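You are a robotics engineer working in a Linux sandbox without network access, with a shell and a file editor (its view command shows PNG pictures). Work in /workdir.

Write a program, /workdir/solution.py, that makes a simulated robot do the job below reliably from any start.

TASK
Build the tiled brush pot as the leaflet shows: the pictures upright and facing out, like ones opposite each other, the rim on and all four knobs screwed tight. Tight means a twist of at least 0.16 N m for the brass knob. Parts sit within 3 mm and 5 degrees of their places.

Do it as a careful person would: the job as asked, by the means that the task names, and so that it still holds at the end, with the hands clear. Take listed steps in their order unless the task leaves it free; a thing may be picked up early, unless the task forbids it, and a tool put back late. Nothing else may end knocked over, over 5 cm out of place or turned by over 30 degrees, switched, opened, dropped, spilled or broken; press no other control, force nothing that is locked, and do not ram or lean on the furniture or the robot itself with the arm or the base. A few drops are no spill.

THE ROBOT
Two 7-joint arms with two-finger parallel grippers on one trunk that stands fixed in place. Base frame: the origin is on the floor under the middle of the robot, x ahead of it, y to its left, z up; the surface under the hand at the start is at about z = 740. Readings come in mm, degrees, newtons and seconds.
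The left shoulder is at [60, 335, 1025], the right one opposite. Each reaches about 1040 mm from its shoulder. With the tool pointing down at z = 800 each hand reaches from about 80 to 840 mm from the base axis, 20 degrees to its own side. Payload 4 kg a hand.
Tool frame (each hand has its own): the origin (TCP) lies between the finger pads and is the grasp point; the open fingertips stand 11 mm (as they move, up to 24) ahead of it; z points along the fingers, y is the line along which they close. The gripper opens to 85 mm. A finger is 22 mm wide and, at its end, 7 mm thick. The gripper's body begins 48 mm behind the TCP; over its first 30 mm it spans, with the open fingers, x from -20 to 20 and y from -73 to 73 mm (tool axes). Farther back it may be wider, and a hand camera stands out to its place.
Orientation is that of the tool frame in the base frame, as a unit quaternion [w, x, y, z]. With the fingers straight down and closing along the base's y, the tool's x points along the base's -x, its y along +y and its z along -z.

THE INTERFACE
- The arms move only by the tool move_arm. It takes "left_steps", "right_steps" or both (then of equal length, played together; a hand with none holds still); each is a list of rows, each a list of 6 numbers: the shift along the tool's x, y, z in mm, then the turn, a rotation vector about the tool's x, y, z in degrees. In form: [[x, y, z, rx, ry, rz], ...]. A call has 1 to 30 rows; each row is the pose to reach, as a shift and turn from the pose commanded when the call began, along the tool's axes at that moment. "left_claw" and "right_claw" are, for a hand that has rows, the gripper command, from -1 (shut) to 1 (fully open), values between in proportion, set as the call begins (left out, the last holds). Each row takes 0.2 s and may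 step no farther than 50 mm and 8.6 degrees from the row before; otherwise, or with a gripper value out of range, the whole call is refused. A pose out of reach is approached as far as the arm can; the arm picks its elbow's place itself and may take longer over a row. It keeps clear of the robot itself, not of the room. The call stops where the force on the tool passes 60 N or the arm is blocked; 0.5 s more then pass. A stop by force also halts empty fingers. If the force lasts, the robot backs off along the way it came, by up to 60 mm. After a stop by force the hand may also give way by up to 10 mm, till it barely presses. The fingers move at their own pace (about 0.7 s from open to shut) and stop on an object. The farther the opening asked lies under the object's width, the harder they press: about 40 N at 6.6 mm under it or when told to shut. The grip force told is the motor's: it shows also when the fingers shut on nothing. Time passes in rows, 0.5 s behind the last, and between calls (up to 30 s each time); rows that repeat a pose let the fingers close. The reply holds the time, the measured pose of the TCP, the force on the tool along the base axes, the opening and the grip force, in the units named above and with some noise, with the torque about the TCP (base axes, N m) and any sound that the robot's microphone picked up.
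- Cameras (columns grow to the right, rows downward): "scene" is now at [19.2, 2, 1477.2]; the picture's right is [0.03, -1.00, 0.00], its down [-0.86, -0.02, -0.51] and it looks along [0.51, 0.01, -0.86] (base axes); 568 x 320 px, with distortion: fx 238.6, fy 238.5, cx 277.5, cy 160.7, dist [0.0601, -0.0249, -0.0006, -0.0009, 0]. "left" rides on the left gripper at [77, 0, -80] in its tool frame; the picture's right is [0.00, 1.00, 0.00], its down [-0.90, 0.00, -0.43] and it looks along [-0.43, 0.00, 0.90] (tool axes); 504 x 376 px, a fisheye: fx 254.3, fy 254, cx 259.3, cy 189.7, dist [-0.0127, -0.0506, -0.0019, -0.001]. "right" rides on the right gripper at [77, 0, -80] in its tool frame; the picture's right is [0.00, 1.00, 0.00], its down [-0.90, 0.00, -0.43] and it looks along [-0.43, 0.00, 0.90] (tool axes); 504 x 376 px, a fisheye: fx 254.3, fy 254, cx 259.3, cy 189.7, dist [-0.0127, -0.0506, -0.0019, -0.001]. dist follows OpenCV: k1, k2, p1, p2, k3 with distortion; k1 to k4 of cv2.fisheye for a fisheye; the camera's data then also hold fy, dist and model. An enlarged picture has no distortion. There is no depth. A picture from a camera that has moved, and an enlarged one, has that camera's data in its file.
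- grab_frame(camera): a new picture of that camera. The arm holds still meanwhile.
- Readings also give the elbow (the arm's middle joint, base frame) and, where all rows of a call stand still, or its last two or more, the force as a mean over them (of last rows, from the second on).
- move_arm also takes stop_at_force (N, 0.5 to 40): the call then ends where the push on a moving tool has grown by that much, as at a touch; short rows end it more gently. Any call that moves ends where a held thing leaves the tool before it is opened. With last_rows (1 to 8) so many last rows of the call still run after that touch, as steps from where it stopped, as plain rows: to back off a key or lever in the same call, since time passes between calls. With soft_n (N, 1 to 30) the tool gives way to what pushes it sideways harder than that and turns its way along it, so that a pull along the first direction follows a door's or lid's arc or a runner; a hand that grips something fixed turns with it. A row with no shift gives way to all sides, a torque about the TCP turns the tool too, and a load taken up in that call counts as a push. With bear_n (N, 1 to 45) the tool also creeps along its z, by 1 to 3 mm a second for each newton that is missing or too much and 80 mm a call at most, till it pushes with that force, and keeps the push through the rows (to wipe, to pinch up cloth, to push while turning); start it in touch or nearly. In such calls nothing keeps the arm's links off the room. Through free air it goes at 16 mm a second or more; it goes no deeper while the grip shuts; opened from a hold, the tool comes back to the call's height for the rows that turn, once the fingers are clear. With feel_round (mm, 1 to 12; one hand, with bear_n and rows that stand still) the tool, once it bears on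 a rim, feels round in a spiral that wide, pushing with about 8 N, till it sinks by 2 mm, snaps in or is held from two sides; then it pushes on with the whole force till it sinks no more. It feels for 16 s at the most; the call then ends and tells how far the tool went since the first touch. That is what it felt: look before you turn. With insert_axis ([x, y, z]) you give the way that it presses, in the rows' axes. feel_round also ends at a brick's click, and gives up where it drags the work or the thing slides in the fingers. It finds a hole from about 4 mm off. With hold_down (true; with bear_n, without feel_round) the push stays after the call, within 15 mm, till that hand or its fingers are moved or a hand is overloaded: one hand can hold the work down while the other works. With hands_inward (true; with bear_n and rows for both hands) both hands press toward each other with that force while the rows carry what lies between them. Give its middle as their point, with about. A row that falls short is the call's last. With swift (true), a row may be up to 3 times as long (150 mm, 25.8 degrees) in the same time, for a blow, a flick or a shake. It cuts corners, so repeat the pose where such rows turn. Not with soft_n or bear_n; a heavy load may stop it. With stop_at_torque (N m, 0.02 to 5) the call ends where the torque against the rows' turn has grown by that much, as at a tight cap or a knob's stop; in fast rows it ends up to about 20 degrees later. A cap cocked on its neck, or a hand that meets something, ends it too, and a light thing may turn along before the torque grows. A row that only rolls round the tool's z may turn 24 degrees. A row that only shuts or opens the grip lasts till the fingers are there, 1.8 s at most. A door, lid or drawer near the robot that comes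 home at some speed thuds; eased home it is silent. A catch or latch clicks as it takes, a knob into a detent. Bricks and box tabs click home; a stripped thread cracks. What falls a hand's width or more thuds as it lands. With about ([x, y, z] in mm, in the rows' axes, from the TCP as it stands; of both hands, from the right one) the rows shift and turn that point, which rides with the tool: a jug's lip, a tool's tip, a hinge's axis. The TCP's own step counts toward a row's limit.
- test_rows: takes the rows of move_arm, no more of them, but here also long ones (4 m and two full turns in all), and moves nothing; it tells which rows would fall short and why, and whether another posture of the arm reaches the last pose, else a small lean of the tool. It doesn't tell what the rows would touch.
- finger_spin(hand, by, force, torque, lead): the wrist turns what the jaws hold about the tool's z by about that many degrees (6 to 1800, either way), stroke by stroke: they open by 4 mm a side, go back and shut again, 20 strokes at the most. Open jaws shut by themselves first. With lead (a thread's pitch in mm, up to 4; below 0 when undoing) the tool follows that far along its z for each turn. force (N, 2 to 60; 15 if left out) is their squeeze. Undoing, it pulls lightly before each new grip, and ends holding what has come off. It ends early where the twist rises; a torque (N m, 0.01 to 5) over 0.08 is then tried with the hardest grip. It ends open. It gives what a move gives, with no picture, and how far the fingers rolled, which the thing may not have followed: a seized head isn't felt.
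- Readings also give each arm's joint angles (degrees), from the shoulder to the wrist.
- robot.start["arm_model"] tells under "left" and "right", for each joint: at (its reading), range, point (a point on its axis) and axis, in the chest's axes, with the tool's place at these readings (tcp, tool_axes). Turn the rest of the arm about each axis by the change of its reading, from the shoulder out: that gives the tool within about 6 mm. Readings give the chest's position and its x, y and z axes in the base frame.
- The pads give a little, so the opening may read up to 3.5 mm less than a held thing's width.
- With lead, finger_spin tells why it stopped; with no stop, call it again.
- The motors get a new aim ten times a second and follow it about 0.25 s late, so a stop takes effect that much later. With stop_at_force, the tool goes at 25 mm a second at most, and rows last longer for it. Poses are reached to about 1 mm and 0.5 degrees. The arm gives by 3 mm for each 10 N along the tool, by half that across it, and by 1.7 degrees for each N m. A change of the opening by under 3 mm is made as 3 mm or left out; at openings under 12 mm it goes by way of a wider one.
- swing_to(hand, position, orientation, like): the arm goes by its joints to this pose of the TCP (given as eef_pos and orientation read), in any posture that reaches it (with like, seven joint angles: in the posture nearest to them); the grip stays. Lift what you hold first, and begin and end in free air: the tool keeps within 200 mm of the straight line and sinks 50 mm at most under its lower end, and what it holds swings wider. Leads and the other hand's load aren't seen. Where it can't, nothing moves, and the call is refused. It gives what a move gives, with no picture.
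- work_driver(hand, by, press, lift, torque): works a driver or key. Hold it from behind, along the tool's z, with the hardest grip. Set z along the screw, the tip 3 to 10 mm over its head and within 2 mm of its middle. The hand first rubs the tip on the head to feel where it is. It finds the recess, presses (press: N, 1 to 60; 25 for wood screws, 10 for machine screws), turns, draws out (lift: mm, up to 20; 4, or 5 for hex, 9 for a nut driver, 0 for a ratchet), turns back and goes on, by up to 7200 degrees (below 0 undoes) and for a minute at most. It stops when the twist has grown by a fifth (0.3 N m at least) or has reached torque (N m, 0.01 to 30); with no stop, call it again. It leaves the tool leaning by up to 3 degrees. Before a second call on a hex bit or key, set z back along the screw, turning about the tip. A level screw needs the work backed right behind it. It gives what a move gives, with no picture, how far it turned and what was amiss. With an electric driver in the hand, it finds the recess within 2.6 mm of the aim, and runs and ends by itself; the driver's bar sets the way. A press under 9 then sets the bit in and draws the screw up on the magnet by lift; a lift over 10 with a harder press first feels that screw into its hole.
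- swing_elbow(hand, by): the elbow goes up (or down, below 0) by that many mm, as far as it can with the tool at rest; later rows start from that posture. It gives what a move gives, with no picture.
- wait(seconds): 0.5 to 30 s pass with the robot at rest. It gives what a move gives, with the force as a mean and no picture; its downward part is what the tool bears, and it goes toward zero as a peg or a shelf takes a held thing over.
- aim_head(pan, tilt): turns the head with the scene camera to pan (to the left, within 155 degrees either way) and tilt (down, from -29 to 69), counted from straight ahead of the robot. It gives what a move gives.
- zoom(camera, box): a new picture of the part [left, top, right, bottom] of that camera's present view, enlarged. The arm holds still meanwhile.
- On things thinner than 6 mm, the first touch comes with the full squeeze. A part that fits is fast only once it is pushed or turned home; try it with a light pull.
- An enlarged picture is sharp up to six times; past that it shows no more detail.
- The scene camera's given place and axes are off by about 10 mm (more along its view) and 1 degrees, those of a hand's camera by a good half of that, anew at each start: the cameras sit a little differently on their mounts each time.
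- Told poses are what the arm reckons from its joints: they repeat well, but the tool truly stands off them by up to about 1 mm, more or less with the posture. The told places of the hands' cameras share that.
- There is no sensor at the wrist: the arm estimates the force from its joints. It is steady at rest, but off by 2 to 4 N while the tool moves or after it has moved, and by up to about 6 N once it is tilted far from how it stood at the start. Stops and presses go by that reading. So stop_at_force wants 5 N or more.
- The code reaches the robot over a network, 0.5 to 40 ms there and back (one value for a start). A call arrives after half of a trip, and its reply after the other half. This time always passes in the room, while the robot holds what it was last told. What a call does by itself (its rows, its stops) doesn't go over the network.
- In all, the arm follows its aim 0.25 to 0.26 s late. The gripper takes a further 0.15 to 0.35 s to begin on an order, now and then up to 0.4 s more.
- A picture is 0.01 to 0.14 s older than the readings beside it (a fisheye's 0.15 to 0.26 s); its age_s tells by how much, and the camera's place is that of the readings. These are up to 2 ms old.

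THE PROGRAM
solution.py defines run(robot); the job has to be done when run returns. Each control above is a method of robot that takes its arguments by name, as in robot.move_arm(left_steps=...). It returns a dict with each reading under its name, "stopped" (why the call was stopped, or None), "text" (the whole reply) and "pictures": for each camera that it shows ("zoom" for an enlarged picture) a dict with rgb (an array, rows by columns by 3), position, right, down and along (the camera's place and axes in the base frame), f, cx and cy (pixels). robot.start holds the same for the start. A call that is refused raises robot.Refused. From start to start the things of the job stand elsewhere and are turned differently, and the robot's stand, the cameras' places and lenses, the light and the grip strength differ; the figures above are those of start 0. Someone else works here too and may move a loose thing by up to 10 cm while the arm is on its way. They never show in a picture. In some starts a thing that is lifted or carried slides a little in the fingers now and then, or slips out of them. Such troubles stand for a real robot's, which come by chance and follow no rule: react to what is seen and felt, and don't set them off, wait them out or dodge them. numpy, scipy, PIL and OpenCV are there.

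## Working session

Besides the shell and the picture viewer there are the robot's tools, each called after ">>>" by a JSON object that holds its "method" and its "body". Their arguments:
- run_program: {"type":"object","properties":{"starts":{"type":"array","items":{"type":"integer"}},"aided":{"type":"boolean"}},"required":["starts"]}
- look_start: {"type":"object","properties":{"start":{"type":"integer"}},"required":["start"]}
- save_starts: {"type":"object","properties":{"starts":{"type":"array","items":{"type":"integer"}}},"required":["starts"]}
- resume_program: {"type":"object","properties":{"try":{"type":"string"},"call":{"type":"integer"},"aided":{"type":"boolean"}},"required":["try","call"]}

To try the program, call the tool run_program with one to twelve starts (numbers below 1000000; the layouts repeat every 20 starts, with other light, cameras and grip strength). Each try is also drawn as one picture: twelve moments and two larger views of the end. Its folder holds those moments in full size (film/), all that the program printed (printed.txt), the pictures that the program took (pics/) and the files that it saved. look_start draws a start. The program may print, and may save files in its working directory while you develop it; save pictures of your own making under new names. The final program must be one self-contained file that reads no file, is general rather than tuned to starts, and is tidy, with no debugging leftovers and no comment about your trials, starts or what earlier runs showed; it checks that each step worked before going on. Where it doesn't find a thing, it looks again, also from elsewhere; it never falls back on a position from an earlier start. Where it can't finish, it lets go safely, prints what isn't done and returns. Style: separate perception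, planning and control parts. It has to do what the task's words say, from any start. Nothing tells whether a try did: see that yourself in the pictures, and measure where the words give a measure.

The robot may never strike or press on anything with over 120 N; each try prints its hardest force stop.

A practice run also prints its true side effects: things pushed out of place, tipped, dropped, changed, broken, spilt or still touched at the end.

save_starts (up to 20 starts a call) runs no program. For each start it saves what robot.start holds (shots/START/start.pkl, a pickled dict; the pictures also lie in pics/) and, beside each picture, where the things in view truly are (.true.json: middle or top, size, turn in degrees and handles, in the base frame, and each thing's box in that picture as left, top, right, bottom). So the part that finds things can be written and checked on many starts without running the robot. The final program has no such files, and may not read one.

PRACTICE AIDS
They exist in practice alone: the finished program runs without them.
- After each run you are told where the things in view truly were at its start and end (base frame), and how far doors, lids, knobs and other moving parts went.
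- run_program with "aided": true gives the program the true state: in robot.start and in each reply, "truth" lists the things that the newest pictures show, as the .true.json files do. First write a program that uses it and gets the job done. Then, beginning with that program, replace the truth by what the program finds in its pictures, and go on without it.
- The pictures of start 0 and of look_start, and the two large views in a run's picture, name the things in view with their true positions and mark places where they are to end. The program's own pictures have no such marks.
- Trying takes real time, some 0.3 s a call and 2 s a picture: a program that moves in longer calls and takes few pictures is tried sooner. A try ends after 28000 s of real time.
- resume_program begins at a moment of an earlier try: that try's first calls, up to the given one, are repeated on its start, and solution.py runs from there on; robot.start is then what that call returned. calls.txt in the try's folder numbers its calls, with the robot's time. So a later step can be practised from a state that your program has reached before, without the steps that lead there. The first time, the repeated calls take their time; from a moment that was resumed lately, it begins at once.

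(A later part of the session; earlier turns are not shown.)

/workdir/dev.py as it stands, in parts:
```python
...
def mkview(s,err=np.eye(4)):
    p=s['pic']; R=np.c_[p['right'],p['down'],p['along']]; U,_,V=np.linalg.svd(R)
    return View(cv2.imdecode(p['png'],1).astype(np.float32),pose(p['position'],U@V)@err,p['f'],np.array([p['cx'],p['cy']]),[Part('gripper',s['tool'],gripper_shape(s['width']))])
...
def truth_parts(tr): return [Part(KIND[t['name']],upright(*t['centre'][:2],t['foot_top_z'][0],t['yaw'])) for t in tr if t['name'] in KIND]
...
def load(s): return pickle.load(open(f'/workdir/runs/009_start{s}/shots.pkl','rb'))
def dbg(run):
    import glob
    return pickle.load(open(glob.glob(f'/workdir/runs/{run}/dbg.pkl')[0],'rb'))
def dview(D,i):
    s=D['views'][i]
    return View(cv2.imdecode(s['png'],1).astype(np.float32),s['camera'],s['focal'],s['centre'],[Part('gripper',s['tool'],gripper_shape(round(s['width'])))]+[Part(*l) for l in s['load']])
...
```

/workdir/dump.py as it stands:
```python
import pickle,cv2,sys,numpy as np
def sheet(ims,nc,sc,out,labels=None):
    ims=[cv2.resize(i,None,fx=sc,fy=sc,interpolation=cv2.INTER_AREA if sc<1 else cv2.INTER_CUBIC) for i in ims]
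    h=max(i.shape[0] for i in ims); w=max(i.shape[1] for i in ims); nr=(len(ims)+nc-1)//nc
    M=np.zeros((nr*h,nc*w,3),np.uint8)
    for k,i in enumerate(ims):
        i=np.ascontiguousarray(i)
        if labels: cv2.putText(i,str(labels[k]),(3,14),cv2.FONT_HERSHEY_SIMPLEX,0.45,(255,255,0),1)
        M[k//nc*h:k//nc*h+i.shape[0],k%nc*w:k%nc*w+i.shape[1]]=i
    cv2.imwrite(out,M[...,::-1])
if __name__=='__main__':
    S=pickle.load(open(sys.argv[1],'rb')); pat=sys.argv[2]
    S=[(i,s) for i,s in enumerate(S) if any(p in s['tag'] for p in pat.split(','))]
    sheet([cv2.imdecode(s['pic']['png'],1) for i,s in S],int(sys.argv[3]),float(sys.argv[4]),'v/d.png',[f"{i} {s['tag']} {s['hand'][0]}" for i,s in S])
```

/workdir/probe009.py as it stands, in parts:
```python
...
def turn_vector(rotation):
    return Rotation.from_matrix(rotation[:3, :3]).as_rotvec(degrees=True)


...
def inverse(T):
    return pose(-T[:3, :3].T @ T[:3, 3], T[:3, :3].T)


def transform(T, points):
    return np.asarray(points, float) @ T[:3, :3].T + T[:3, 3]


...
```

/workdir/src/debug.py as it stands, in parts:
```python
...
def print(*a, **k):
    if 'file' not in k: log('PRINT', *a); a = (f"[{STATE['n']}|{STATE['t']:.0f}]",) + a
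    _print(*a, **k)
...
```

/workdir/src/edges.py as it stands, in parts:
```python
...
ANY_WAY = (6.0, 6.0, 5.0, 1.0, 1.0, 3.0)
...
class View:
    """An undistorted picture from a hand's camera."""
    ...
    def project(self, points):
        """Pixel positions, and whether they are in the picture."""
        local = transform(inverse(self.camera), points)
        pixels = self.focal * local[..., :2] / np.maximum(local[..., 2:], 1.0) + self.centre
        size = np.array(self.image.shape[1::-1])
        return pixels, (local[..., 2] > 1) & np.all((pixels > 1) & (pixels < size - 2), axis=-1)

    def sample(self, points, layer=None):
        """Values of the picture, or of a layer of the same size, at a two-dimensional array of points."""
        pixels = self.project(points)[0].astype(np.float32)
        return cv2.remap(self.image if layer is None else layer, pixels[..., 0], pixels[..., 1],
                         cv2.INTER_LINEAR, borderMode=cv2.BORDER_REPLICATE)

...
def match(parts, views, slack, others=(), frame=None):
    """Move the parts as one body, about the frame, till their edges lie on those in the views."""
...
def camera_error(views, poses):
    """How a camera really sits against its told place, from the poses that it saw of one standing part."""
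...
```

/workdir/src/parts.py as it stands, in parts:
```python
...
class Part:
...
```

```bash
cd /workdir; cat src/control.py src/debug.py
```

```text
# ======================================================================================
# Control: moving one arm, gripping and taking pictures
# ======================================================================================

ROWS_PER_CALL = 28
ROW_SWING = 7.4
ROW_ROLL = 12.0


class Mishap(Exception):
    """A step did not go as planned; the table has to be looked at anew."""


class Link:
    """The robot and its newest readings."""

    def __init__(self, robot):
        self.robot = robot
        self.readings = robot.start

    def call(self, name, **arguments):
        try:
            reply = getattr(self.robot, name)(**arguments)
        except self.robot.Refused as refusal:
            raise Mishap(f'{name} was refused: {refusal}') from refusal
        if 'left_eef_pos' in reply:
            self.readings = reply
        return reply


class Arm:
    def __init__(self, link, hand):
        self.link, self.hand = link, hand
        self.lens = Lens(link.readings['pictures'][hand], self.pose)
        self.load = None  # the held part, posed in the tool frame

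    def reading(self, name):
        return self.link.readings[f'{self.hand}_{name}']

    @property
    def pose(self):
        w, x, y, z = self.reading('orientation')
        return pose(self.reading('eef_pos'), Rotation.from_quat([x, y, z, w]).as_matrix())

    @property
    def yaw(self):
        return wound_yaw(self.hand, self.pose, 180 - self.reading('joint angles')[6])

    @property
    def opening(self):
        return self.reading('grip_width')

    def gripper(self, tool=None):
        return Part('gripper', self.pose if tool is None else tool, gripper_shape(round(self.opening)))

    def carried(self, tool=None):
        """The held part in the base frame, as a list of one or none."""
        return [self.load.at((self.pose if tool is None else tool) @ self.load.pose)] if self.load else []

    def occluders(self, tool=None):
        return [self.gripper(tool), *self.carried(tool)]

    @property
    def body(self):
        """Points on the gripper and its load, in the tool frame."""
        return np.concatenate([transform(part.pose, part.shape.skin) for part in self.occluders(np.eye(4))])

    def send(self, poses, **options):
        """One call through the poses; tells why it was stopped, if it was."""
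        steps = [inverse(self.pose) @ tool for tool in poses]
        rows = [[float(value) for value in np.r_[step[:3, 3], turn_vector(step)]] for step in steps]
        stopped = self.link.call('move_arm', **{f'{self.hand}_steps': rows}, **options)['stopped']
        if self.load and self.opening < HANDLING[self.load.kind].width - 4.5:
            kind, self.load = self.load.kind, None
            raise Mishap(f'the {kind} slipped out of the fingers')
        return stopped

    def follow(self, path, step, still=0, **options):
        """Go along closely spaced poses, in as many calls as that takes."""
        rows = rows_along([self.pose, *path], step, ROW_SWING)
        size = int(np.ceil(len(rows) / np.ceil(len(rows) / ROWS_PER_CALL)))
        for first in range(0, len(rows), size):
            pause = rows[-1:] * still if first + size >= len(rows) else []
            stopped = self.send(rows[first:first + size] + pause, **options)
            if stopped:
                return stopped
        return None

    def glide(self, goal, step=20.0, still=0, **options):
        """A straight move."""
        path = line(self.pose, self.yaw, goal, self.yaw + wrap(tool_yaw(goal) - self.yaw), step / 4)
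        return self.follow(path, step, still, **options)

    def feel_to(self, goal, force, step):
        """A slow straight move that ends at a touch; tells whether there was one.

        The force reading drifts as the arm moves, so a touch counts only if the tool then gets no farther.
        """
        for _ in range(6):
            before = self.pose
            if not self.glide(goal, step, stop_at_force=force):
                return False
            if self.miss(before)[0] < 1.5:
                break
            step = 2.0 if self.reading('force')[2] > force / 2 else step
            if self.reading('force')[2] > 2 * force:
                break
        return True

    def miss(self, goal):
        off = inverse(goal) @ self.pose
        return float(np.linalg.norm(off[:3, 3])), float(np.linalg.norm(turn_vector(off)))

    def travel(self, goal, solids, still=2):
        """A move through free air, over whatever is in the way."""
        stretches = route(self.hand, self.pose, self.yaw, goal, self.body, solids)
        if stretches is None:
            raise Mishap(f'there is no clear way for the {self.hand} arm')
        for stretch in stretches:
            sinks = self.pose[2, 3] - stretch[-1][2, 3] > 2 * flat_distance(self.pose, stretch[-1])
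            stopped = self.follow(stretch, 25.0 if sinks else 42.0, still if stretch is stretches[-1] else 0)
            distance, angle = self.miss(stretch[-1])
            if stopped or distance > 8 or angle > 4:
                raise Mishap(f'the {self.hand} arm did not arrive: {stopped or "out of reach"}')

    def home_in(self, goal, point):
        """Come down on a pose till a point that rides with the tool is right over its place."""
        for _ in range(4):
            self.glide(goal, step=10.0)
            if np.linalg.norm((transform(self.pose, point) - transform(goal, point))[:2]) < 0.5:
                return

    def set_opening(self, width):
        if abs(width - self.opening) > 3:
            self.send([self.pose], **{f'{self.hand}_claw': float(np.clip(width / 42.5 - 1, -1, 1))})

    def release(self, width):
        self.load = None
        self.set_opening(width)

    def roll(self, goal, degrees, **options):
        """Turn about the tool's own axis, by about that much, while drifting to the goal."""
        path = line(self.pose, self.yaw, goal, self.yaw + degrees + wrap(tool_yaw(goal) - self.yaw - degrees))
        return self.send(rows_along([self.pose, *path], 10.0, ROW_ROLL), **options)

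    def spin(self, degrees, torque):
        """Let the wrist tighten what is between the fingers; tells whether it reached the torque."""
        reply = self.link.call('finger_spin', hand=self.hand, by=degrees, torque=torque, lead=1.0)
        return 'torque' in (reply['stopped'] or '')

    @property
    def is_contorted(self):
        joints = self.reading('joint angles')
        return abs(joints[0]) > 105 or abs(joints[2]) > 125 or abs(joints[4]) > 120 or joints[5] < 0

    def swing(self, goal):
        """Go by the joints to a pose in free air, arriving with the elbow up."""
        x, y, z, w = Rotation.from_matrix(goal[:3, :3]).as_quat()
        like = [-bearing(wrist_offset(self.hand, goal)), 20, 0, 90, 0, 70, 180 - winding(self.hand, goal)]
        self.link.call('swing_to', hand=self.hand, position=goal[:3, 3].tolist(),
                       orientation=[float(value) for value in (w, x, y, z)], like=[float(value) for value in like])

    def snap(self, box, occluders):
        return self.lens.view(self.link.call('zoom', camera=self.hand, box=box)['pictures']['zoom'], occluders)

    def picture_of(self, parts, margin, occluders):
        points = np.concatenate([transform(part.pose, part.shape.points) for part in parts])
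        seen = self.lens.sees(self.pose, points, occluders)
        return self.snap(self.lens.box_around(self.pose, points[seen] if seen.any() else points, margin), occluders)

    def look_at(self, parts, margin):
        """An enlarged picture of what the gripper and its load leave in sight of the parts."""
        return self.picture_of(parts, margin, self.occluders())

    def check_load(self):
        """See how the held part lies in the fingers now."""
        view = self.picture_of(self.carried(), 10, [self.gripper()])
        seen = match(self.carried(), [view], IN_FINGERS, frame=self.pose)
        if seen.found:
            self.load = self.load.at(inverse(self.pose) @ seen.motion @ self.pose @ self.load.pose)
        return seen.found


# ---- development only ----
import pickle, time, traceback, sys
np.set_printoptions(precision=1, suppress=True, linewidth=200)
LOG = open('log.txt', 'w'); STATE = dict(t=0, truth=[], views=[], fits=[], link=None, n=0)
KIND = {'pot base': 'base', 'grooved post': 'post', 'tall fish tile': 'tile', 'tall flower tile': 'tile', 'square rim': 'rim', 'brass knob': 'knob', 'peg stand': 'stand', 'tile rack': 'rack'}
def log(*a): print(f"[{STATE['n']}|{STATE['t']:.0f}]", *a, file=LOG, flush=True)
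_print = print
def print(*a, **k):
    if 'file' not in k: log('PRINT', *a); a = (f"[{STATE['n']}|{STATE['t']:.0f}]",) + a
    _print(*a, **k)
_call = Link.call
def call(self, name, **k):
    r = _call(self, name, **k); STATE['n'] += 1
    STATE['t'] = self.readings['t']
    if r.get('truth'): STATE['truth'] = r['truth']
    extra = [l[:170] for l in r['text'].split('\n') if not l.startswith(('t:', 'left_', 'right_', 'chest', 'head ', 'left joints', 'right joints', 'truth')) and 'times; it has' not in l and 'changed by as much' not in l]
    hand = k.get('hand') or ('left' if 'left_steps' in k else 'right' if 'right_steps' in k else None)
    if hand:
        g = lambda n: np.array(r[f'{hand}_{n}'])
        log('     ', name[:6], hand[0], len(k.get(hand + '_steps', [])), {a: b for a, b in k.items() if 'steps' not in a and a not in ('hand', 'like', 'position', 'orientation')}, g('eef_pos'), 'F', g('force'), 'w', g('grip_width'), 'j', g('joint angles').astype(int), 'STOP' if r['stopped'] else '')
    if extra: log('   !', name, extra)
    return r
Link.call = call
_snap = Arm.snap
def snap(self, box, occ):
    v = _snap(self, box, occ); v.id = len(STATE['views'])
    STATE['views'].append(dict(png=cv2.imencode('.jpg', v.image.astype(np.uint8), [cv2.IMWRITE_JPEG_QUALITY, 97, cv2.IMWRITE_JPEG_SAMPLING_FACTOR, cv2.IMWRITE_JPEG_SAMPLING_FACTOR_444])[1], camera=v.camera, focal=v.focal, centre=v.centre, tool=self.pose, hand=self.hand, width=self.opening,
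        load=[(p.kind, p.pose) for p in occ[1:]], truth=STATE['truth'], n=STATE['n'], t=STATE['t'], ref=v))
    return v
Arm.snap = snap
_match = match
def match(parts, views, slack, others=(), frame=None, **k):
    m = _match(parts, views, slack, others, frame, **k)
    p = parts[0]; q = p.at(m.motion @ p.pose); note = ''
    ts = [t for t in STATE['truth'] if KIND.get(t['name']) == p.kind]
    if ts and len(views) == 1:
        t = min(ts, key=lambda t: np.linalg.norm(t['centre'] - q.middle)); note = f"vs truth {q.middle - t['centre']} yaw {wrap(yaw_of(q.pose) - t['yaw']):.1f}"
    who = sys._getframe(1).f_code.co_name
    log(f"  fit#{len(STATE['fits'])} {who} {p.kind}x{len(parts)} v{views[0].id}x{len(views)} s{m.support:.2f} n{m.count} d{q.middle - p.middle} r{turn_vector(m.motion)}", note)
    STATE['fits'].append(dict(who=who, parts=[(a.kind, a.pose.copy()) for a in parts], views=[v.id for v in views], slack=slack, others=[(a.kind, a.pose.copy()) for a in others if a.kind in SHAPES], frame=frame, motion=m.motion, support=m.support))
    return m
def traced(cls, name, show=lambda *a: ''):
    f = getattr(cls, name); static = isinstance(cls.__dict__[name], staticmethod)
    def g(*a, **k):
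        log('>', name, show(*a)); r = f(*a, **k); log('<', name, r if isinstance(r, (bool, np.bool_)) else ''); return r
    setattr(cls, name, staticmethod(g) if static else g)
for n in ('take_stock', 'calibrate', 'inspect'): traced(Bench, n)
traced(Builder, 'do_step', lambda s, *a: a)
traced(Builder, 'pick', lambda s, t: (t.hand, t.part.kind, t.part.pose[:3, 3], t.place, 'tilt', round(tilt_of(t.grasp @ pose(rotation=POINT_DOWN)))))
for n in ('mount', 'lower', 'screw'): traced(Builder, n)
_home = Arm.home_in
def home_in(self, goal, point):
    _home(self, goal, point); log('   homed', transform(self.pose, point) - transform(goal, point), 'ang', turn_vector(self.pose @ inverse(goal)))
Arm.home_in = home_in
_run = run
def run(robot):
    STATE['truth'] = robot.start.get('truth') or []
    try: _run(robot)
    except Exception: log(traceback.format_exc()); _print(traceback.format_exc()[-900:])
    for v in STATE['views']: v['camera'] = v.pop('ref').camera
    pickle.dump(dict(views=STATE['views'], fits=STATE['fits']), open('dbg.pkl', 'wb'))
    _print('end t', STATE['t'], 'calls', STATE['n'], 'pictures', len(STATE['views']), 'cpu', round(time.process_time()))
```

```bash
cd /workdir; cat src/job.py; cat dev.py sv.py
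```

```text
# ======================================================================================
# The job, 1: keeping track of the table
# ======================================================================================

KIT = {'post': 4, 'tile': 4, 'rim': 1, 'knob': 4}
SURVEY_BOX = [110, 0, 410, 270]


class Bench:
    """The two arms and what they have seen of the table."""

    def __init__(self, robot):
        link = Link(robot)
        self.arms = {hand: Arm(link, hand) for hand in SIDES}
        self.calibrated = set()
        self.active = None
        self.base = None
        self.mounted = {}  # by kind and place; posed in the frame of the pot's base
        self.fixtures, self.loose = [], []

    @property
    def pot(self):
        if self.base is None:
            return []
        return [self.base, *(part.at(self.base.pose @ part.pose) for part in self.mounted.values())]

    def surroundings(self, without=None):
        return [part for part in self.fixtures + self.loose if part is not without]

    def things(self, without=None):
        return self.surroundings(without) + self.pot

    def missing(self, kind):
        """How many parts of a kind are neither in the pot, nor in a hand, nor seen on the table."""
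        known = [*self.mounted.values(), *self.loose, *(arm.load for arm in self.arms.values() if arm.load)]
        return KIT[kind] - sum(part.kind == kind for part in known)

    def go(self, arm, goal, still=2):
        """Move one arm through free air, with the other one out of the way."""
        for other in self.arms.values():
            if other is not arm or other.is_contorted:
                self.park(other)
        self.active = arm.hand
        arm.travel(goal, Solids(self.things()), still)

    def park(self, arm):
        goal = rest_pose(arm.hand)
        if arm.is_contorted:
            arm.glide(within_reach(arm.hand, at_height(arm.pose, CRUISE_Z + 60 * bool(arm.load))))
            arm.swing(at_height(goal, arm.pose[2, 3]))
        if arm.miss(goal)[0] > 10:
            arm.travel(goal, Solids(self.things()), still=0)

    def take_stock(self):
        """Look over the whole table and find everything anew."""
        views = {hand: self.survey(self.arms[hand]) for hand in sorted(SIDES, key=lambda hand: hand != self.active)}
        every_view = sum(views.values(), [])
        self.find_layout(every_view)
        for hand in reversed(views):
            if hand not in self.calibrated:
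                self.calibrate(self.arms[hand], views[hand])
        for part in self.surroundings():
            if part.kind != 'leaflet':
                part.pose = match([part], every_view, ON_TABLE).motion @ part.pose
        for holder, kind in (('rack', 'tile'), ('stand', 'post')):
            for fixture in self.fixtures:
                if fixture.kind == holder and self.missing(kind):
                    self.inspect(fixture, kind)
        for knob in TableMap(every_view, self.things()).without(self.things()).take_knobs(self.missing('knob')):
            self.loose.append(knob.at(match([knob], every_view, ON_TABLE).motion @ knob.pose))

    def survey(self, arm):
        views = []
        for tool in survey_poses(arm.hand):
            self.go(arm, tool)
            views.append(arm.snap(SURVEY_BOX, arm.occluders()))
        return views

    def find_layout(self, views):
        """The pot and the other large things."""
        table = TableMap(views)
        if not (self.mounted and self.follow_pot(views)):
            base = table.take('base')
            if base is None:
                raise Mishap('the base of the pot is not to be seen')
            quarters = round((yaw_of(self.base.pose) - yaw_of(base.pose)) / 90) if self.base else 0
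            self.base = base.at(base.pose @ upright(0, 0, 0, 90 * quarters))
        table.without([self.base])
        self.fixtures, self.loose = list(filter(None, [table.take('stand'), table.take('rack')])), []
        if self.missing('rim'):
            self.loose += filter(None, [table.take('rim')])
        self.fixtures += filter(None, [table.take_leaflet()])

    def follow_pot(self, views):
        """Bring the pot's place up to date; tells whether the views show it near where it was."""
        whole = match(self.pot, views, ON_TABLE, self.surroundings())
        if whole.found:
            self.base.pose = whole.motion @ self.base.pose
            alone = match([self.base], views, UNMOVED, self.things()[:-len(self.pot)] + self.pot[1:])
            if alone.found:
                self.base.pose = alone.motion @ self.base.pose
        return whole.found

    def calibrate(self, arm, earlier_views):
        """Learn how the hand's camera sits on its mount, by viewing the base from all round."""
        views, poses = [], []
        for tool in circling_poses(arm.hand, self.base):
            self.go(arm, tool)
            view = arm.look_at([self.base], 12)
            seen = match([self.base], [view], ANY_WAY, self.surroundings())
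            if seen.found:
                views.append(view)
                poses.append(seen.motion @ self.base.pose)
        if len(views) < 4:
            raise Mishap('the base of the pot is not where it was')
        error, base_pose, misfit = camera_error(views, poses)
        if misfit > 1.5:
            raise Mishap('the views of the base do not agree')
        arm.lens.error, self.base.pose = error, base_pose
        self.calibrated.add(arm.hand)
        for view in earlier_views:
            view.camera = view.camera @ error

    def inspect(self, holder, kind):
        """Find out what stands in a holder, looking from its near end and, if need be, from its far end."""
        open_places = [Part(kind, holder.pose @ upright(0, y, HOLDER_TOP)) for y in HOLDER_PLACES]
        row = list(open_places)
        for eye in sorted(transform(holder.pose, [(0, -150, 330), (0, 150, 330)]), key=lambda eye: eye[0]):
            arm, tool = viewpoint(self.arms.values(), eye, np.concatenate([part.corners for part in open_places]))
            self.go(arm, tool)
            for expected in list(open_places):
                others = [holder, *(part for part in row if part is not expected)]
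                part = identify(expected, arm.look_at([expected], 8), others)
                if part:
                    self.loose.append(part)
                    open_places.remove(expected)
                if not self.missing(kind):
                    return


# ======================================================================================
# The job, 2: building the pot
# ======================================================================================

TOUCH = 6.0
SEATED = 1.5
NUDGES = [(0, 0, 0), (1, 0, 0), (-1, 0, 0), (0, 1.2, 1), (0, -1.2, -1), (1.8, 0, -1), (-1.8, 0, 1)]


class Builder:
    def __init__(self, robot):
        self.bench = Bench(robot)
        self.tight = set()

    def steps_left(self):
        """What the leaflet still asks for, in its order: each entry is a kind, a picture and the places open to it."""
        mounted = self.bench.mounted

        def free(kind, places):
            return [place for place in places if (kind, place) not in mounted]

        fish_sides = {place % 2 for (_, place), part in mounted.items() if part.picture == 'fish'} or {0, 1}
        steps = [('post', None, free('post', range(4))),
                 ('tile', 'fish', free('tile', [place for place in range(4) if place % 2 in fish_sides])),
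                 ('tile', 'flower', free('tile', [place for place in range(4) if place % 2 not in fish_sides])),
                 ('rim', None, free('rim', [0])),
                 ('twist', None, [place for place in range(4) if ('knob', place) in mounted and place not in self.tight]),
                 ('knob', None, free('knob', range(4)))]
        return [step for step in steps if step[2]]

    def do_step(self, kind, picture, places):
        bench = self.bench
        holding = [arm for arm in bench.arms.values() if arm.load]
        if kind == 'twist':
            self.screw(places[0])
        elif holding:
            self.mount(holding[0], *plan_seat(holding[0], places, bench.base))
        else:
            parts = [part for part in bench.loose if (part.kind, part.picture) == (kind, picture)]
            if not parts:
                raise Mishap(f'no {picture or kind} part is to be seen')
            plans = [plan_transfer(parts, place, bench.base, bench.things(), bench.active) for place in places]
            plans = [plan for plan in plans if plan[1]]
            if not plans:
                raise Mishap(f'no {kind} can be brought to the pot')
            transfer = max(plans, key=lambda plan: plan[0])[1]
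            if self.pick(transfer):
                self.mount(bench.arms[transfer.hand], transfer.place, transfer.seat)

    def pick(self, transfer):
        """Take a part; tells False if a close look shows it so different that the plan must be made anew."""
        bench, arm, part = self.bench, self.bench.arms[transfer.hand], transfer.part
        handling = HANDLING[part.kind]
        arm.set_opening(handling.opening)
        bench.go(arm, raised(part.pose @ transfer.grasp, handling.look_from))
        seen = locate(part, arm.look_at([part], 12), bench.things(without=part))
        if seen is None:
            raise Mishap(f'the {part.kind} is not where it was')
        turned, part.pose = abs(yaw_of(inverse(part.pose) @ seen)) > 20, seen
        if turned:
            return False
        goal = part.pose @ transfer.grasp
        arm.glide(raised(goal, handling.look_from - 15))
        if arm.feel_to(goal, 8.0, 5.0) and arm.miss(goal)[0] > 3:
            arm.glide(raised(goal, handling.look_from))
            raise Mishap(f'the fingers met something on the way to the {part.kind}')
        arm.set_opening(0)
        if abs(arm.opening - handling.width) > 2:
            arm.set_opening(handling.opening)
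            arm.glide(raised(goal, handling.look_from))
            raise Mishap(f'the fingers did not shut on the {part.kind}')
        bench.loose.remove(part)
        arm.load = part.at(centred_in_fingers(inverse(arm.pose) @ part.pose, transfer.grasp))
        arm.glide(raised(arm.pose, handling.lift), step=12.0)
        return True

    def sight(self, arm, seat):
        """Look at the pot and at the held part; gives the tool's pose with the part in its seat."""
        bench, handling = self.bench, HANDLING[arm.load.kind]
        hover = raised(bench.base.pose @ seat @ inverse(arm.load.pose), handling.hover)
        bench.go(arm, sighting_pose(arm, hover, bench.base))
        if not bench.follow_pot([arm.look_at(bench.pot, 10)]):
            raise Mishap('the pot is not where it was')
        arm.check_load()
        return bench.base.pose @ seat @ inverse(arm.load.pose)

    def mount(self, arm, place, seat):
        """Put the held part in its seat, let go and see that it is there."""
        bench, part = self.bench, arm.load
        handling = HANDLING[part.kind]
        for _ in range(3):
            goal = self.sight(arm, seat)
            arm.glide(raised(goal, handling.hover))
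            if self.lower(arm, bench.base.pose @ seat):
                break
            arm.glide(raised(goal, handling.hover), step=12.0)
        else:
            raise Mishap(f'the {part.kind} does not go into its seat')
        arm.release(handling.opening)
        bench.mounted[part.kind, place] = part.at(seat)
        if part.kind != 'knob':
            arm.glide(raised(arm.pose, handling.look_from), still=2)
            placed = bench.pot[-1]
            seen = match([placed], [arm.look_at([placed], 10)], IN_HOLDER, bench.things()[:-1])
            if not seen.found:
                raise Mishap(f'the {part.kind} is not to be seen in its seat')

    @staticmethod
    def lower(arm, seat):
        """Lower the held part into a seat, trying a little aside where it catches; tells whether it got home."""
        handling = HANDLING[arm.load.kind]
        height = handling.entry + 3
        for x, y, yaw in NUDGES:
            goal = seat @ upright(x, y, 0, yaw) @ inverse(arm.load.pose)
            arm.home_in(raised(goal, height), arm.load.pose[:3, 3])
            stages = [(height - 10, 2.0), (9, 5.0), (-5, 2.0)]
            touched = any(arm.feel_to(raised(goal, level), TOUCH, step)
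                          for level, step in stages if -5 <= level < arm.pose[2, 3] - goal[2, 3] - 1)
            gap = arm.carried()[0].pose[2, 3] - seat[2, 3]
            if touched and abs(gap) < SEATED:
                return True
            if gap < 0:
                return False
            height = gap + 4
            arm.glide(raised(arm.pose, 5))
        return False

    def screw(self, place):
        """Run a knob down its rod and tighten it."""
        bench, handling = self.bench, HANDLING['knob']
        knob = bench.mounted['knob', place]
        arm, (start, end) = plan_screwing(bench.arms.values(), knob.at(bench.base.pose @ knob.pose), bench.active)
        if arm.hand == bench.active:
            arm.glide(raised(arm.pose, 30))
        arm.set_opening(handling.opening)
        bench.go(arm, raised(start, handling.look_from))
        view = arm.look_at(bench.pot, 10)
        if not bench.follow_pot([view]):
            raise Mishap('the pot is not where it was')
        placed = knob.at(bench.base.pose @ knob.pose)
        seen = match([placed], [arm.look_at([placed], 10)], IN_HOLDER)
        if not seen.found:
            del bench.mounted['knob', place]
            raise Mishap('the knob is not on its rod')
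        start, end = screwing_poses(arm.hand, placed)
        arm.glide(raised(start, 15))
        arm.home_in(start, np.zeros(3))
        fed = 0.0
        for _ in range(6):
            arm.set_opening(0)
            fed += STROKE / 360
            stopped = arm.roll(raised(end, -fed), -STROKE, stop_at_torque=0.3)
            arm.set_opening(handling.opening - 6)
            arm.roll(raised(start, -fed), wound_yaw(arm.hand, start, winding(arm.hand, start)) - arm.yaw)
            if stopped:
                break
        for _ in range(8):
            if arm.spin(140, 0.06):
                break
        else:
            raise Mishap('the knob does not come tight')
        arm.spin(40, 0.28)
        arm.set_opening(handling.opening)
        arm.glide(raised(arm.pose, handling.look_from), still=2)
        knob.pose = raised(knob.pose, -KNOB_SINK)
        self.tight.add(place)


def run(robot):
    builder = Builder(robot)
    stale = True
    for _ in range(8):
        try:
            builder.bench.take_stock()
            while builder.steps_left():
                builder.do_step(*builder.steps_left()[0])
            break
        except Mishap as mishap:
            print(f'Looking again: {mishap}.')
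    for arm in builder.bench.arms.values():
        builder.bench.park(arm)
import pickle,sys,time,json,os
for m in ('geometry','parts','edges','survey','planning'):
    if os.path.exists(f'/workdir/src/{m}.py'): exec(compile(open(f'/workdir/src/{m}.py').read(),m,'exec'))
from dump import sheet
np.set_printoptions(precision=2,suppress=True,linewidth=160)
def mkview(s,err=np.eye(4)):
    p=s['pic']; R=np.c_[p['right'],p['down'],p['along']]; U,_,V=np.linalg.svd(R)
    return View(cv2.imdecode(p['png'],1).astype(np.float32),pose(p['position'],U@V)@err,p['f'],np.array([p['cx'],p['cy']]),[Part('gripper',s['tool'],gripper_shape(s['width']))])
KIND={'pot base':'base','grooved post':'post','tall fish tile':'tile','tall flower tile':'tile','square rim':'rim','brass knob':'knob','peg stand':'stand','tile rack':'rack'}
def truth_parts(tr): return [Part(KIND[t['name']],upright(*t['centre'][:2],t['foot_top_z'][0],t['yaw'])) for t in tr if t['name'] in KIND]
def overlay(view,parts,others=(),sc=1):
    im=np.ascontiguousarray(cv2.resize(np.clip(view.image,0,255).astype(np.uint8),None,fx=sc,fy=sc,interpolation=cv2.INTER_CUBIC))
    e=read_edges(parts,[view],others,3.0)
    if e is None: return im
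    tol=np.hypot(.25,.8*e.grain); o,c=e.nearest(np.zeros(len(tol)),1.5*tol); ok=(abs(o)<1.5*tol)&(c>.2)
    for u,k in zip((view.project(e.points)[0]+.5)*sc-.5,ok): cv2.circle(im,(int(u[0]*16),int(u[1]*16)),18,(0,255,0) if k else (255,0,255),-1,cv2.LINE_AA,4)
    return im
def moved(parts,m): return [p.at(m.motion@p.pose) for p in parts]
def load(s): return pickle.load(open(f'/workdir/runs/009_start{s}/shots.pkl','rb'))
def dbg(run):
    import glob
    return pickle.load(open(glob.glob(f'/workdir/runs/{run}/dbg.pkl')[0],'rb'))
def dview(D,i):
    s=D['views'][i]
    return View(cv2.imdecode(s['png'],1).astype(np.float32),s['camera'],s['focal'],s['centre'],[Part('gripper',s['tool'],gripper_shape(round(s['width'])))]+[Part(*l) for l in s['load']])
def dfit(D,k):
    f=D['fits'][k]; return [Part(*p) for p in f['parts']],[dview(D,i) for i in f['views']],f['slack'],[Part(*p) for p in f['others']],f['frame']
from dev import *
D=dbg(sys.argv[1]); ims=[]; lab=[]
for a in sys.argv[4:]:
    if a[0]=='f':
        k=int(a[1:]); P,V,_,O,_=dfit(D,k); M=D['fits'][k]['motion']
        ims.append(overlay(V[0],[p.at(M@p.pose) for p in P],O))
    else: ims.append(cv2.imdecode(D['views'][int(a)]['png'],1))
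    lab.append(a)
sheet(ims,int(sys.argv[2]),float(sys.argv[3]),'v/d.png',lab)
```

```bash
cd /workdir; ls runs runs/012_start0 runs/012_start0/film | head -60; cat dump.py; grep -n "PRINT\|do_step" runs/012_start0/log.txt | head -70
```

```text
runs:
002_start1
003_start1
004_start1
005_start0
006_start0
007_start0
008_start0
009_start1
009_start12
009_start2
009_start3
009_start4
009_start8
010_start0
011_start0
012_start0
012_start1

runs/012_start0:
calls.txt
dbg.pkl
film
film.png
log.txt
pics
printed.txt
solution.py

runs/012_start0/film:
00_0s.png
01_54s.png
02_110s.png
03_179s.png
04_275s.png
05_424s.png
06_646s.png
07_796s.png
08_978s.png
09_1214s.png
10_1505s.png
11_1790s.png
import pickle,cv2,sys,numpy as np
def sheet(ims,nc,sc,out,labels=None):
    ims=[cv2.resize(i,None,fx=sc,fy=sc,interpolation=cv2.INTER_AREA if sc<1 else cv2.INTER_CUBIC) for i in ims]
    h=max(i.shape[0] for i in ims); w=max(i.shape[1] for i in ims); nr=(len(ims)+nc-1)//nc
    M=np.zeros((nr*h,nc*w,3),np.uint8)
    for k,i in enumerate(ims):
        i=np.ascontiguousarray(i)
        if labels: cv2.putText(i,str(labels[k]),(3,14),cv2.FONT_HERSHEY_SIMPLEX,0.45,(255,255,0),1)
        M[k//nc*h:k//nc*h+i.shape[0],k%nc*w:k%nc*w+i.shape[1]]=i
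    cv2.imwrite(out,M[...,::-1])
if __name__=='__main__':
    S=pickle.load(open(sys.argv[1],'rb')); pat=sys.argv[2]
    S=[(i,s) for i,s in enumerate(S) if any(p in s['tag'] for p in pat.split(','))]
    sheet([cv2.imdecode(s['pic']['png'],1) for i,s in S],int(sys.argv[3]),float(sys.argv[4]),'v/d.png',[f"{i} {s['tag']} {s['hand'][0]}" for i,s in S])
65:[51|80] > do_step ('post', None, [0, 1, 2, 3])
96:[72|117] < do_step 
97:[72|117] > do_step ('post', None, [1, 2, 3])
129:[94|152] < do_step 
130:[94|152] > do_step ('post', None, [2, 3])
163:[117|185] < do_step 
164:[117|185] > do_step ('post', None, [3])
196:[139|214] < do_step 
197:[139|214] > do_step ('tile', 'fish', [0, 1, 2, 3])
295:[214|309] < do_step 
296:[214|309] > do_step ('tile', 'fish', [3])
402:[298|414] PRINT Looking again: the tile does not go into its seat.
431:[321|456] > do_step ('tile', 'fish', [3])
470:[349|501] < do_step 
471:[349|501] > do_step ('tile', 'flower', [0, 2])
505:[374|537] < do_step 
506:[374|537] > do_step ('tile', 'flower', [2])
537:[396|567] < do_step 
538:[396|567] > do_step ('rim', None, [0])
554:[408|589] PRINT Looking again: the pot is not where it was.
573:[425|613] > do_step ('rim', None, [0])
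593:[438|640] < do_step 
594:[438|640] > do_step ('knob', None, [0, 1, 2, 3])
763:[573|781] PRINT Looking again: the knob does not go into its seat.
782:[590|805] > do_step ('knob', None, [0, 1, 2, 3])
949:[724|946] < do_step 
950:[724|946] > do_step ('twist', None, [0])
990:[751|1127] PRINT Looking again: the knob does not come tight.
1010:[769|1151] > do_step ('twist', None, [0])
1038:[789|1217] < do_step 
1039:[789|1217] > do_step ('knob', None, [1, 2, 3])
1101:[836|1273] < do_step 
1102:[836|1273] > do_step ('twist', None, [3])
1133:[854|1426] PRINT Looking again: the knob does not come tight.
1153:[873|1456] > do_step ('twist', None, [3])
1189:[901|1555] < do_step 
1190:[901|1555] > do_step ('knob', None, [1, 2])
1204:[911|1573] PRINT Looking again: the pot is not where it was.
1221:[928|1597] > do_step ('knob', None, [1, 2])
1226:[931|1613] PRINT Looking again: the pot is not where it was.
1243:[949|1641] > do_step ('knob', None, [1, 2])
1405:[1079|1784] PRINT Looking again: the knob does not go into its seat.
```

View /workdir/runs/012_start0/film.png

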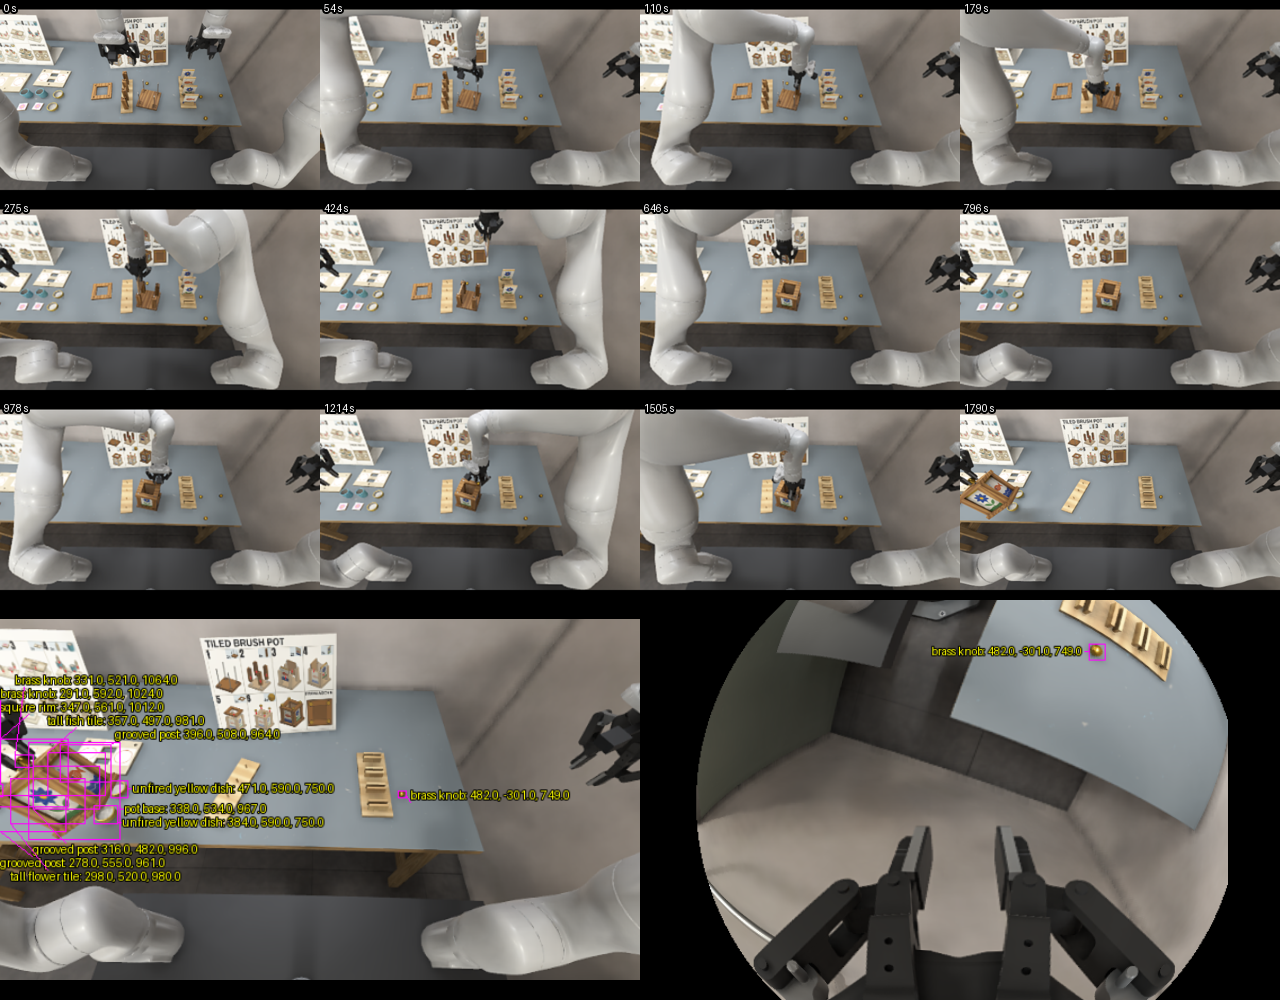

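```bash
cd /workdir; cat > t10.py <<'E'
from dev import *
ims=[];lab=[]
for s in (1,2,3,4,8,12):
    S=load(s)
    print(s,len(S),[ (x['tag'],x['hand'][0],round(x['width'])) for x in S][:60] if s==1 else '')
D=dbg('012_start0')
for i in (0,1,4,5):
    v=dview(D,i); print(v.image.shape,v.focal,D['views'][i]['width'])
    T=D['views'][i]['tool']
    px=v.project(transform(T,[(11,46,11),(11,-46,11)]))[0]
    for u in px:
        c=v.image[max(0,int(u[1])-50):int(u[1])+90,max(0,int(u[0])-70):int(u[0])+70].astype(np.uint8); ims.append(c); lab.append(i)
sheet(ims,4,2.5,'v/d.png',lab)
E
python t10.py
```

```text
1 61 [('survey', 'l', 85), ('survey', 'l', 85), ('survey', 'l', 85), ('survey', 'l', 85), ('cal', 'l', 85), ('cal', 'l', 85), ('cal', 'l', 85), ('cal', 'l', 85), ('cal', 'l', 85), ('survey', 'r', 85), ('survey', 'r', 85), ('survey', 'r', 85), ('survey', 'r', 85), ('cal', 'r', 85), ('cal', 'r', 85), ('cal', 'r', 85), ('cal', 'r', 85), ('cal', 'r', 85), ('grooved post far', 'l', 45), ('grooved post near', 'l', 45), ('grooved post gripped', 'l', 24), ('grooved post held', 'l', 24), ('grooved post hover', 'l', 24), ('base under grooved post', 'l', 24), ('grooved post back', 'l', 24), ('grooved post far', 'l', 45), ('grooved post near', 'l', 45), ('grooved post gripped', 'l', 24), ('grooved post held', 'l', 24), ('grooved post hover', 'l', 24), ('base under grooved post', 'l', 24), ('grooved post back', 'l', 24), ('square rim far', 'l', 48), ('square rim near', 'l', 48), ('square rim gripped', 'l', 25), ('square rim held', 'l', 25), ('square rim hover', 'l', 25), ('base under square rim', 'l', 25), ('square rim back', 'l', 25), ('rack', 'r', 85), ('tall fish tile far', 'r', 30), ('tall fish tile near', 'r', 30), ('tall fish tile gripped', 'r', 7), ('tall fish tile held', 'r',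 7), ('tall fish tile hover', 'r', 7), ('base under tall fish tile', 'r', 7), ('tall fish tile back', 'r', 7), ('tall flower tile far', 'r', 30), ('tall flower tile near', 'r', 30), ('tall flower tile gripped', 'r', 7), ('tall flower tile held', 'r', 7), ('tall flower tile hover', 'r', 7), ('base under tall flower tile', 'r', 7), ('tall flower tile back', 'r', 7), ('brass knob far', 'r', 40), ('brass knob near', 'r', 40), ('brass knob gripped', 'r', 22), ('brass knob held', 'r', 22), ('brass knob hover', 'r', 22), ('base under brass knob', 'r', 22)]
2 54 
3 54 
4 54 
8 61 
12 57 
(504, 504, 3) 246.0 85.1
(504, 504, 3) 246.0 85.1
(504, 504, 3) 246.0 85.1
(504, 504, 3) 246.0 85.1
```

View /workdir/v/d.png

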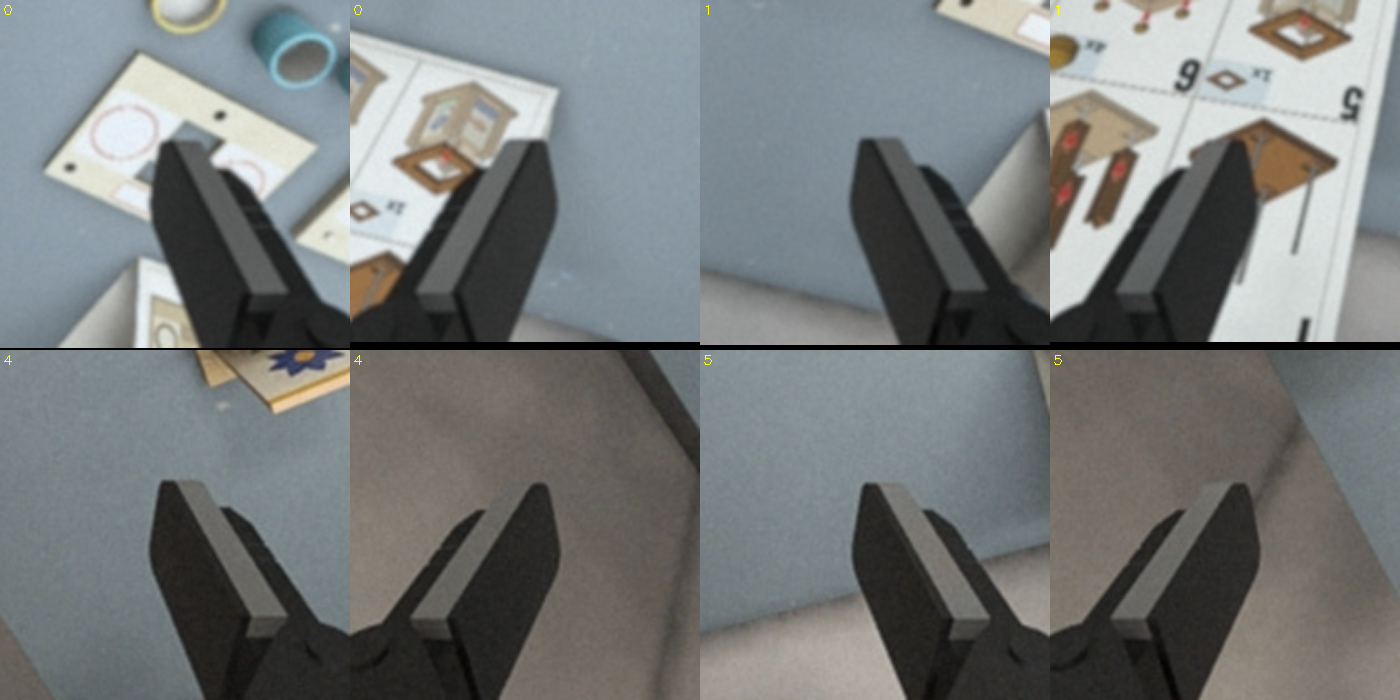

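```bash
cd /workdir; cat > t10.py <<'E'
from dev import *
# calibrate every recorded camera from the base, then measure the finger edges
CAMS=[]
for s in (1,2,3,4,8,12):
    S=load(s)
    tr=[t for x in S[:18] for t in (x.get('truth') or []) if t['name']=='pot base']
    if not tr: print(S[0].keys()); break
    base=truth_parts(tr[:1])[0]
    for hand in ('left','right'):
        cal=[mkview(x) for x in S if x['tag']=='cal' and x['hand']==hand]
        sur=[(mkview(x),x['tool']) for x in S if x['tag']=='survey' and x['hand']==hand]
        ms=[match([base],[v],ANY_WAY) for v in cal]
        err,bp,mis=camera_error(cal,[m.motion@base.pose for m in ms])
        print(s,hand,err[:3,3],turn_vector(err),mis,[round(m.support,2) for m in ms])
        CAMS.append(dict(name=f'{s}{hand[0]}',cal=cal,poses=[m.motion@base.pose for m in ms],sur=sur,err=err,base=base))
for run in ('012_start0','012_start1'):
    D=dbg(run)
    for hand in ('left','right'):
        F=[f for f in D['fits'] if f['who']=='calibrate' and D['views'][f['views'][0]]['hand']==hand]
        cal=[dview(D,f['views'][0]) for f in F]; poses=[f['motion']@f['parts'][0][1] for f in F]
        err,bp,mis=camera_error(cal,poses)
        ids=[i for i in range(8) if D['views'][i]['hand']==hand]
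        sur=[(dview(D,i),D['views'][i]['tool']) for i in ids]
        for v,_ in sur: v.camera=v.camera@inverse(err)
        print(run,hand,err[:3,3],turn_vector(err),mis)
        CAMS.append(dict(name=run[-1]+hand[0]+'*',cal=cal,poses=poses,sur=sur,err=err,base=Part('base',bp)))
import copyreg
def plain(v): return dict(image=v.image.astype(np.uint8),camera=v.camera,focal=v.focal,centre=v.centre,tool=v.hand[0].pose)
pickle.dump([dict(name=c['name'],cal=[plain(v) for v in c['cal']],poses=c['poses'],sur=[plain(v) for v,_ in c['sur']],err=c['err'],base=c['base'].pose) for c in CAMS],open('v/cams.pkl','wb'))
E
python t10.py
```

```text
1 left [-0.48  0.64 -6.09] [0.06 0.21 0.6 ] 0.5462425274513018 [0.59, 0.52, 0.57, 0.48, 0.52]
1 right [ 1.58 -6.47 -5.88] [-0.   -0.19 -0.27] 0.5281979031076751 [0.52, 0.49, 0.41, 0.47, 0.52]
2 left [-0.44 -0.68 -2.22] [0.15 0.25 0.31] 0.39775737517200166 [0.48, 0.48, 0.42, 0.48, 0.46]
2 right [-9.96  5.76  1.07] [ 0.44 -0.03  0.35] 0.5660604169349397 [0.52, 0.46, 0.46, 0.4, 0.49]
3 left [ 1.74 -3.58 -6.25] [-0.5   0.05 -0.22] 0.38888702405504055 [0.54, 0.49, 0.54, 0.56, 0.49]
3 right [-0.58  2.93 -5.93] [-0.24  0.7   0.4 ] 0.341728738166467 [0.51, 0.47, 0.53, 0.57, 0.5]
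4 left [-1.07  1.12 -7.6 ] [-0.25 -0.37 -0.36] 0.42510412935534336 [0.6, 0.48, 0.53, 0.46, 0.51]
4 right [ 5.67  1.26 -3.25] [0.45 0.4  0.14] 0.4300612098036006 [0.53, 0.47, 0.42, 0.43, 0.54]
8 left [-1.74  0.67 -1.45] [0.   0.27 0.04] 0.4188288356460091 [0.49, 0.45, 0.5, 0.47, 0.49]
8 right [5.75 1.66 1.26] [-0.16  0.33  0.4 ] 0.5158382910717237 [0.5, 0.49, 0.44, 0.42, 0.45]
12 left [-1.15  2.47 -1.53] [ 0.1   0.44 -0.12] 0.46598822934397666 [0.5, 0.48, 0.46, 0.44, 0.45]
12 right [ 5.8  -3.48  8.26] [0.03 0.62 0.3 ] 0.7625309803759505 [0.45, 0.42, 0.37, 0.39, 0.36]
012_start0 left [  1.49  -6.62 -11.56] [-0.45 -0.22  0.64] 0.5647993021351994
012_start0 right [ 2.84  4.12 -9.49] [-0.14 -0.28  0.02] 0.4075939090722574
012_start1 left [-0.57  0.77 -6.46] [0.06 0.25 0.46] 0.5143188865214341
012_start1 right [ 1.76 -6.54 -5.86] [-0.02 -0.21 -0.21] 0.4438432138740728
```

```bash
cd /workdir; cat > t11.py <<'E'
from dev import *
CAMS=pickle.load(open('v/cams.pkl','rb'))
def V(p,err): return View(p['image'].astype(np.float32),p['camera']@err,p['focal'],p['centre'],[])
# rectify the finger's side face (x=+11) and inner face (y=+-42.5) with the calibrated cameras
ims=[];lab=[]
for c in CAMS[:16]:
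    row=[]
    for s in (-1,1):
        y,z=np.meshgrid(np.arange(36,56,.125),np.arange(16,-32,-.125))
        acc=[V(p,c['err']).sample(transform(p['tool'],np.dstack([np.full(y.shape,11.),s*y,z]))) for p in c['sur']]
        a=np.clip(np.median(acc,0)*1.5,0,255).astype(np.uint8)
        for yy in (42.5,49.5): a[::8,int((yy-36)*8)]=(255,0,0)
        for zz in (11,-26.5): a[int((16-zz)*8),::8]=(255,0,0)
        row.append(a)
    ims.append(np.hstack(row)); lab.append(c['name'])
sheet(ims,6,0.75,'v/d.png',lab)
E
python t11.py
```

```text
(no output)
```

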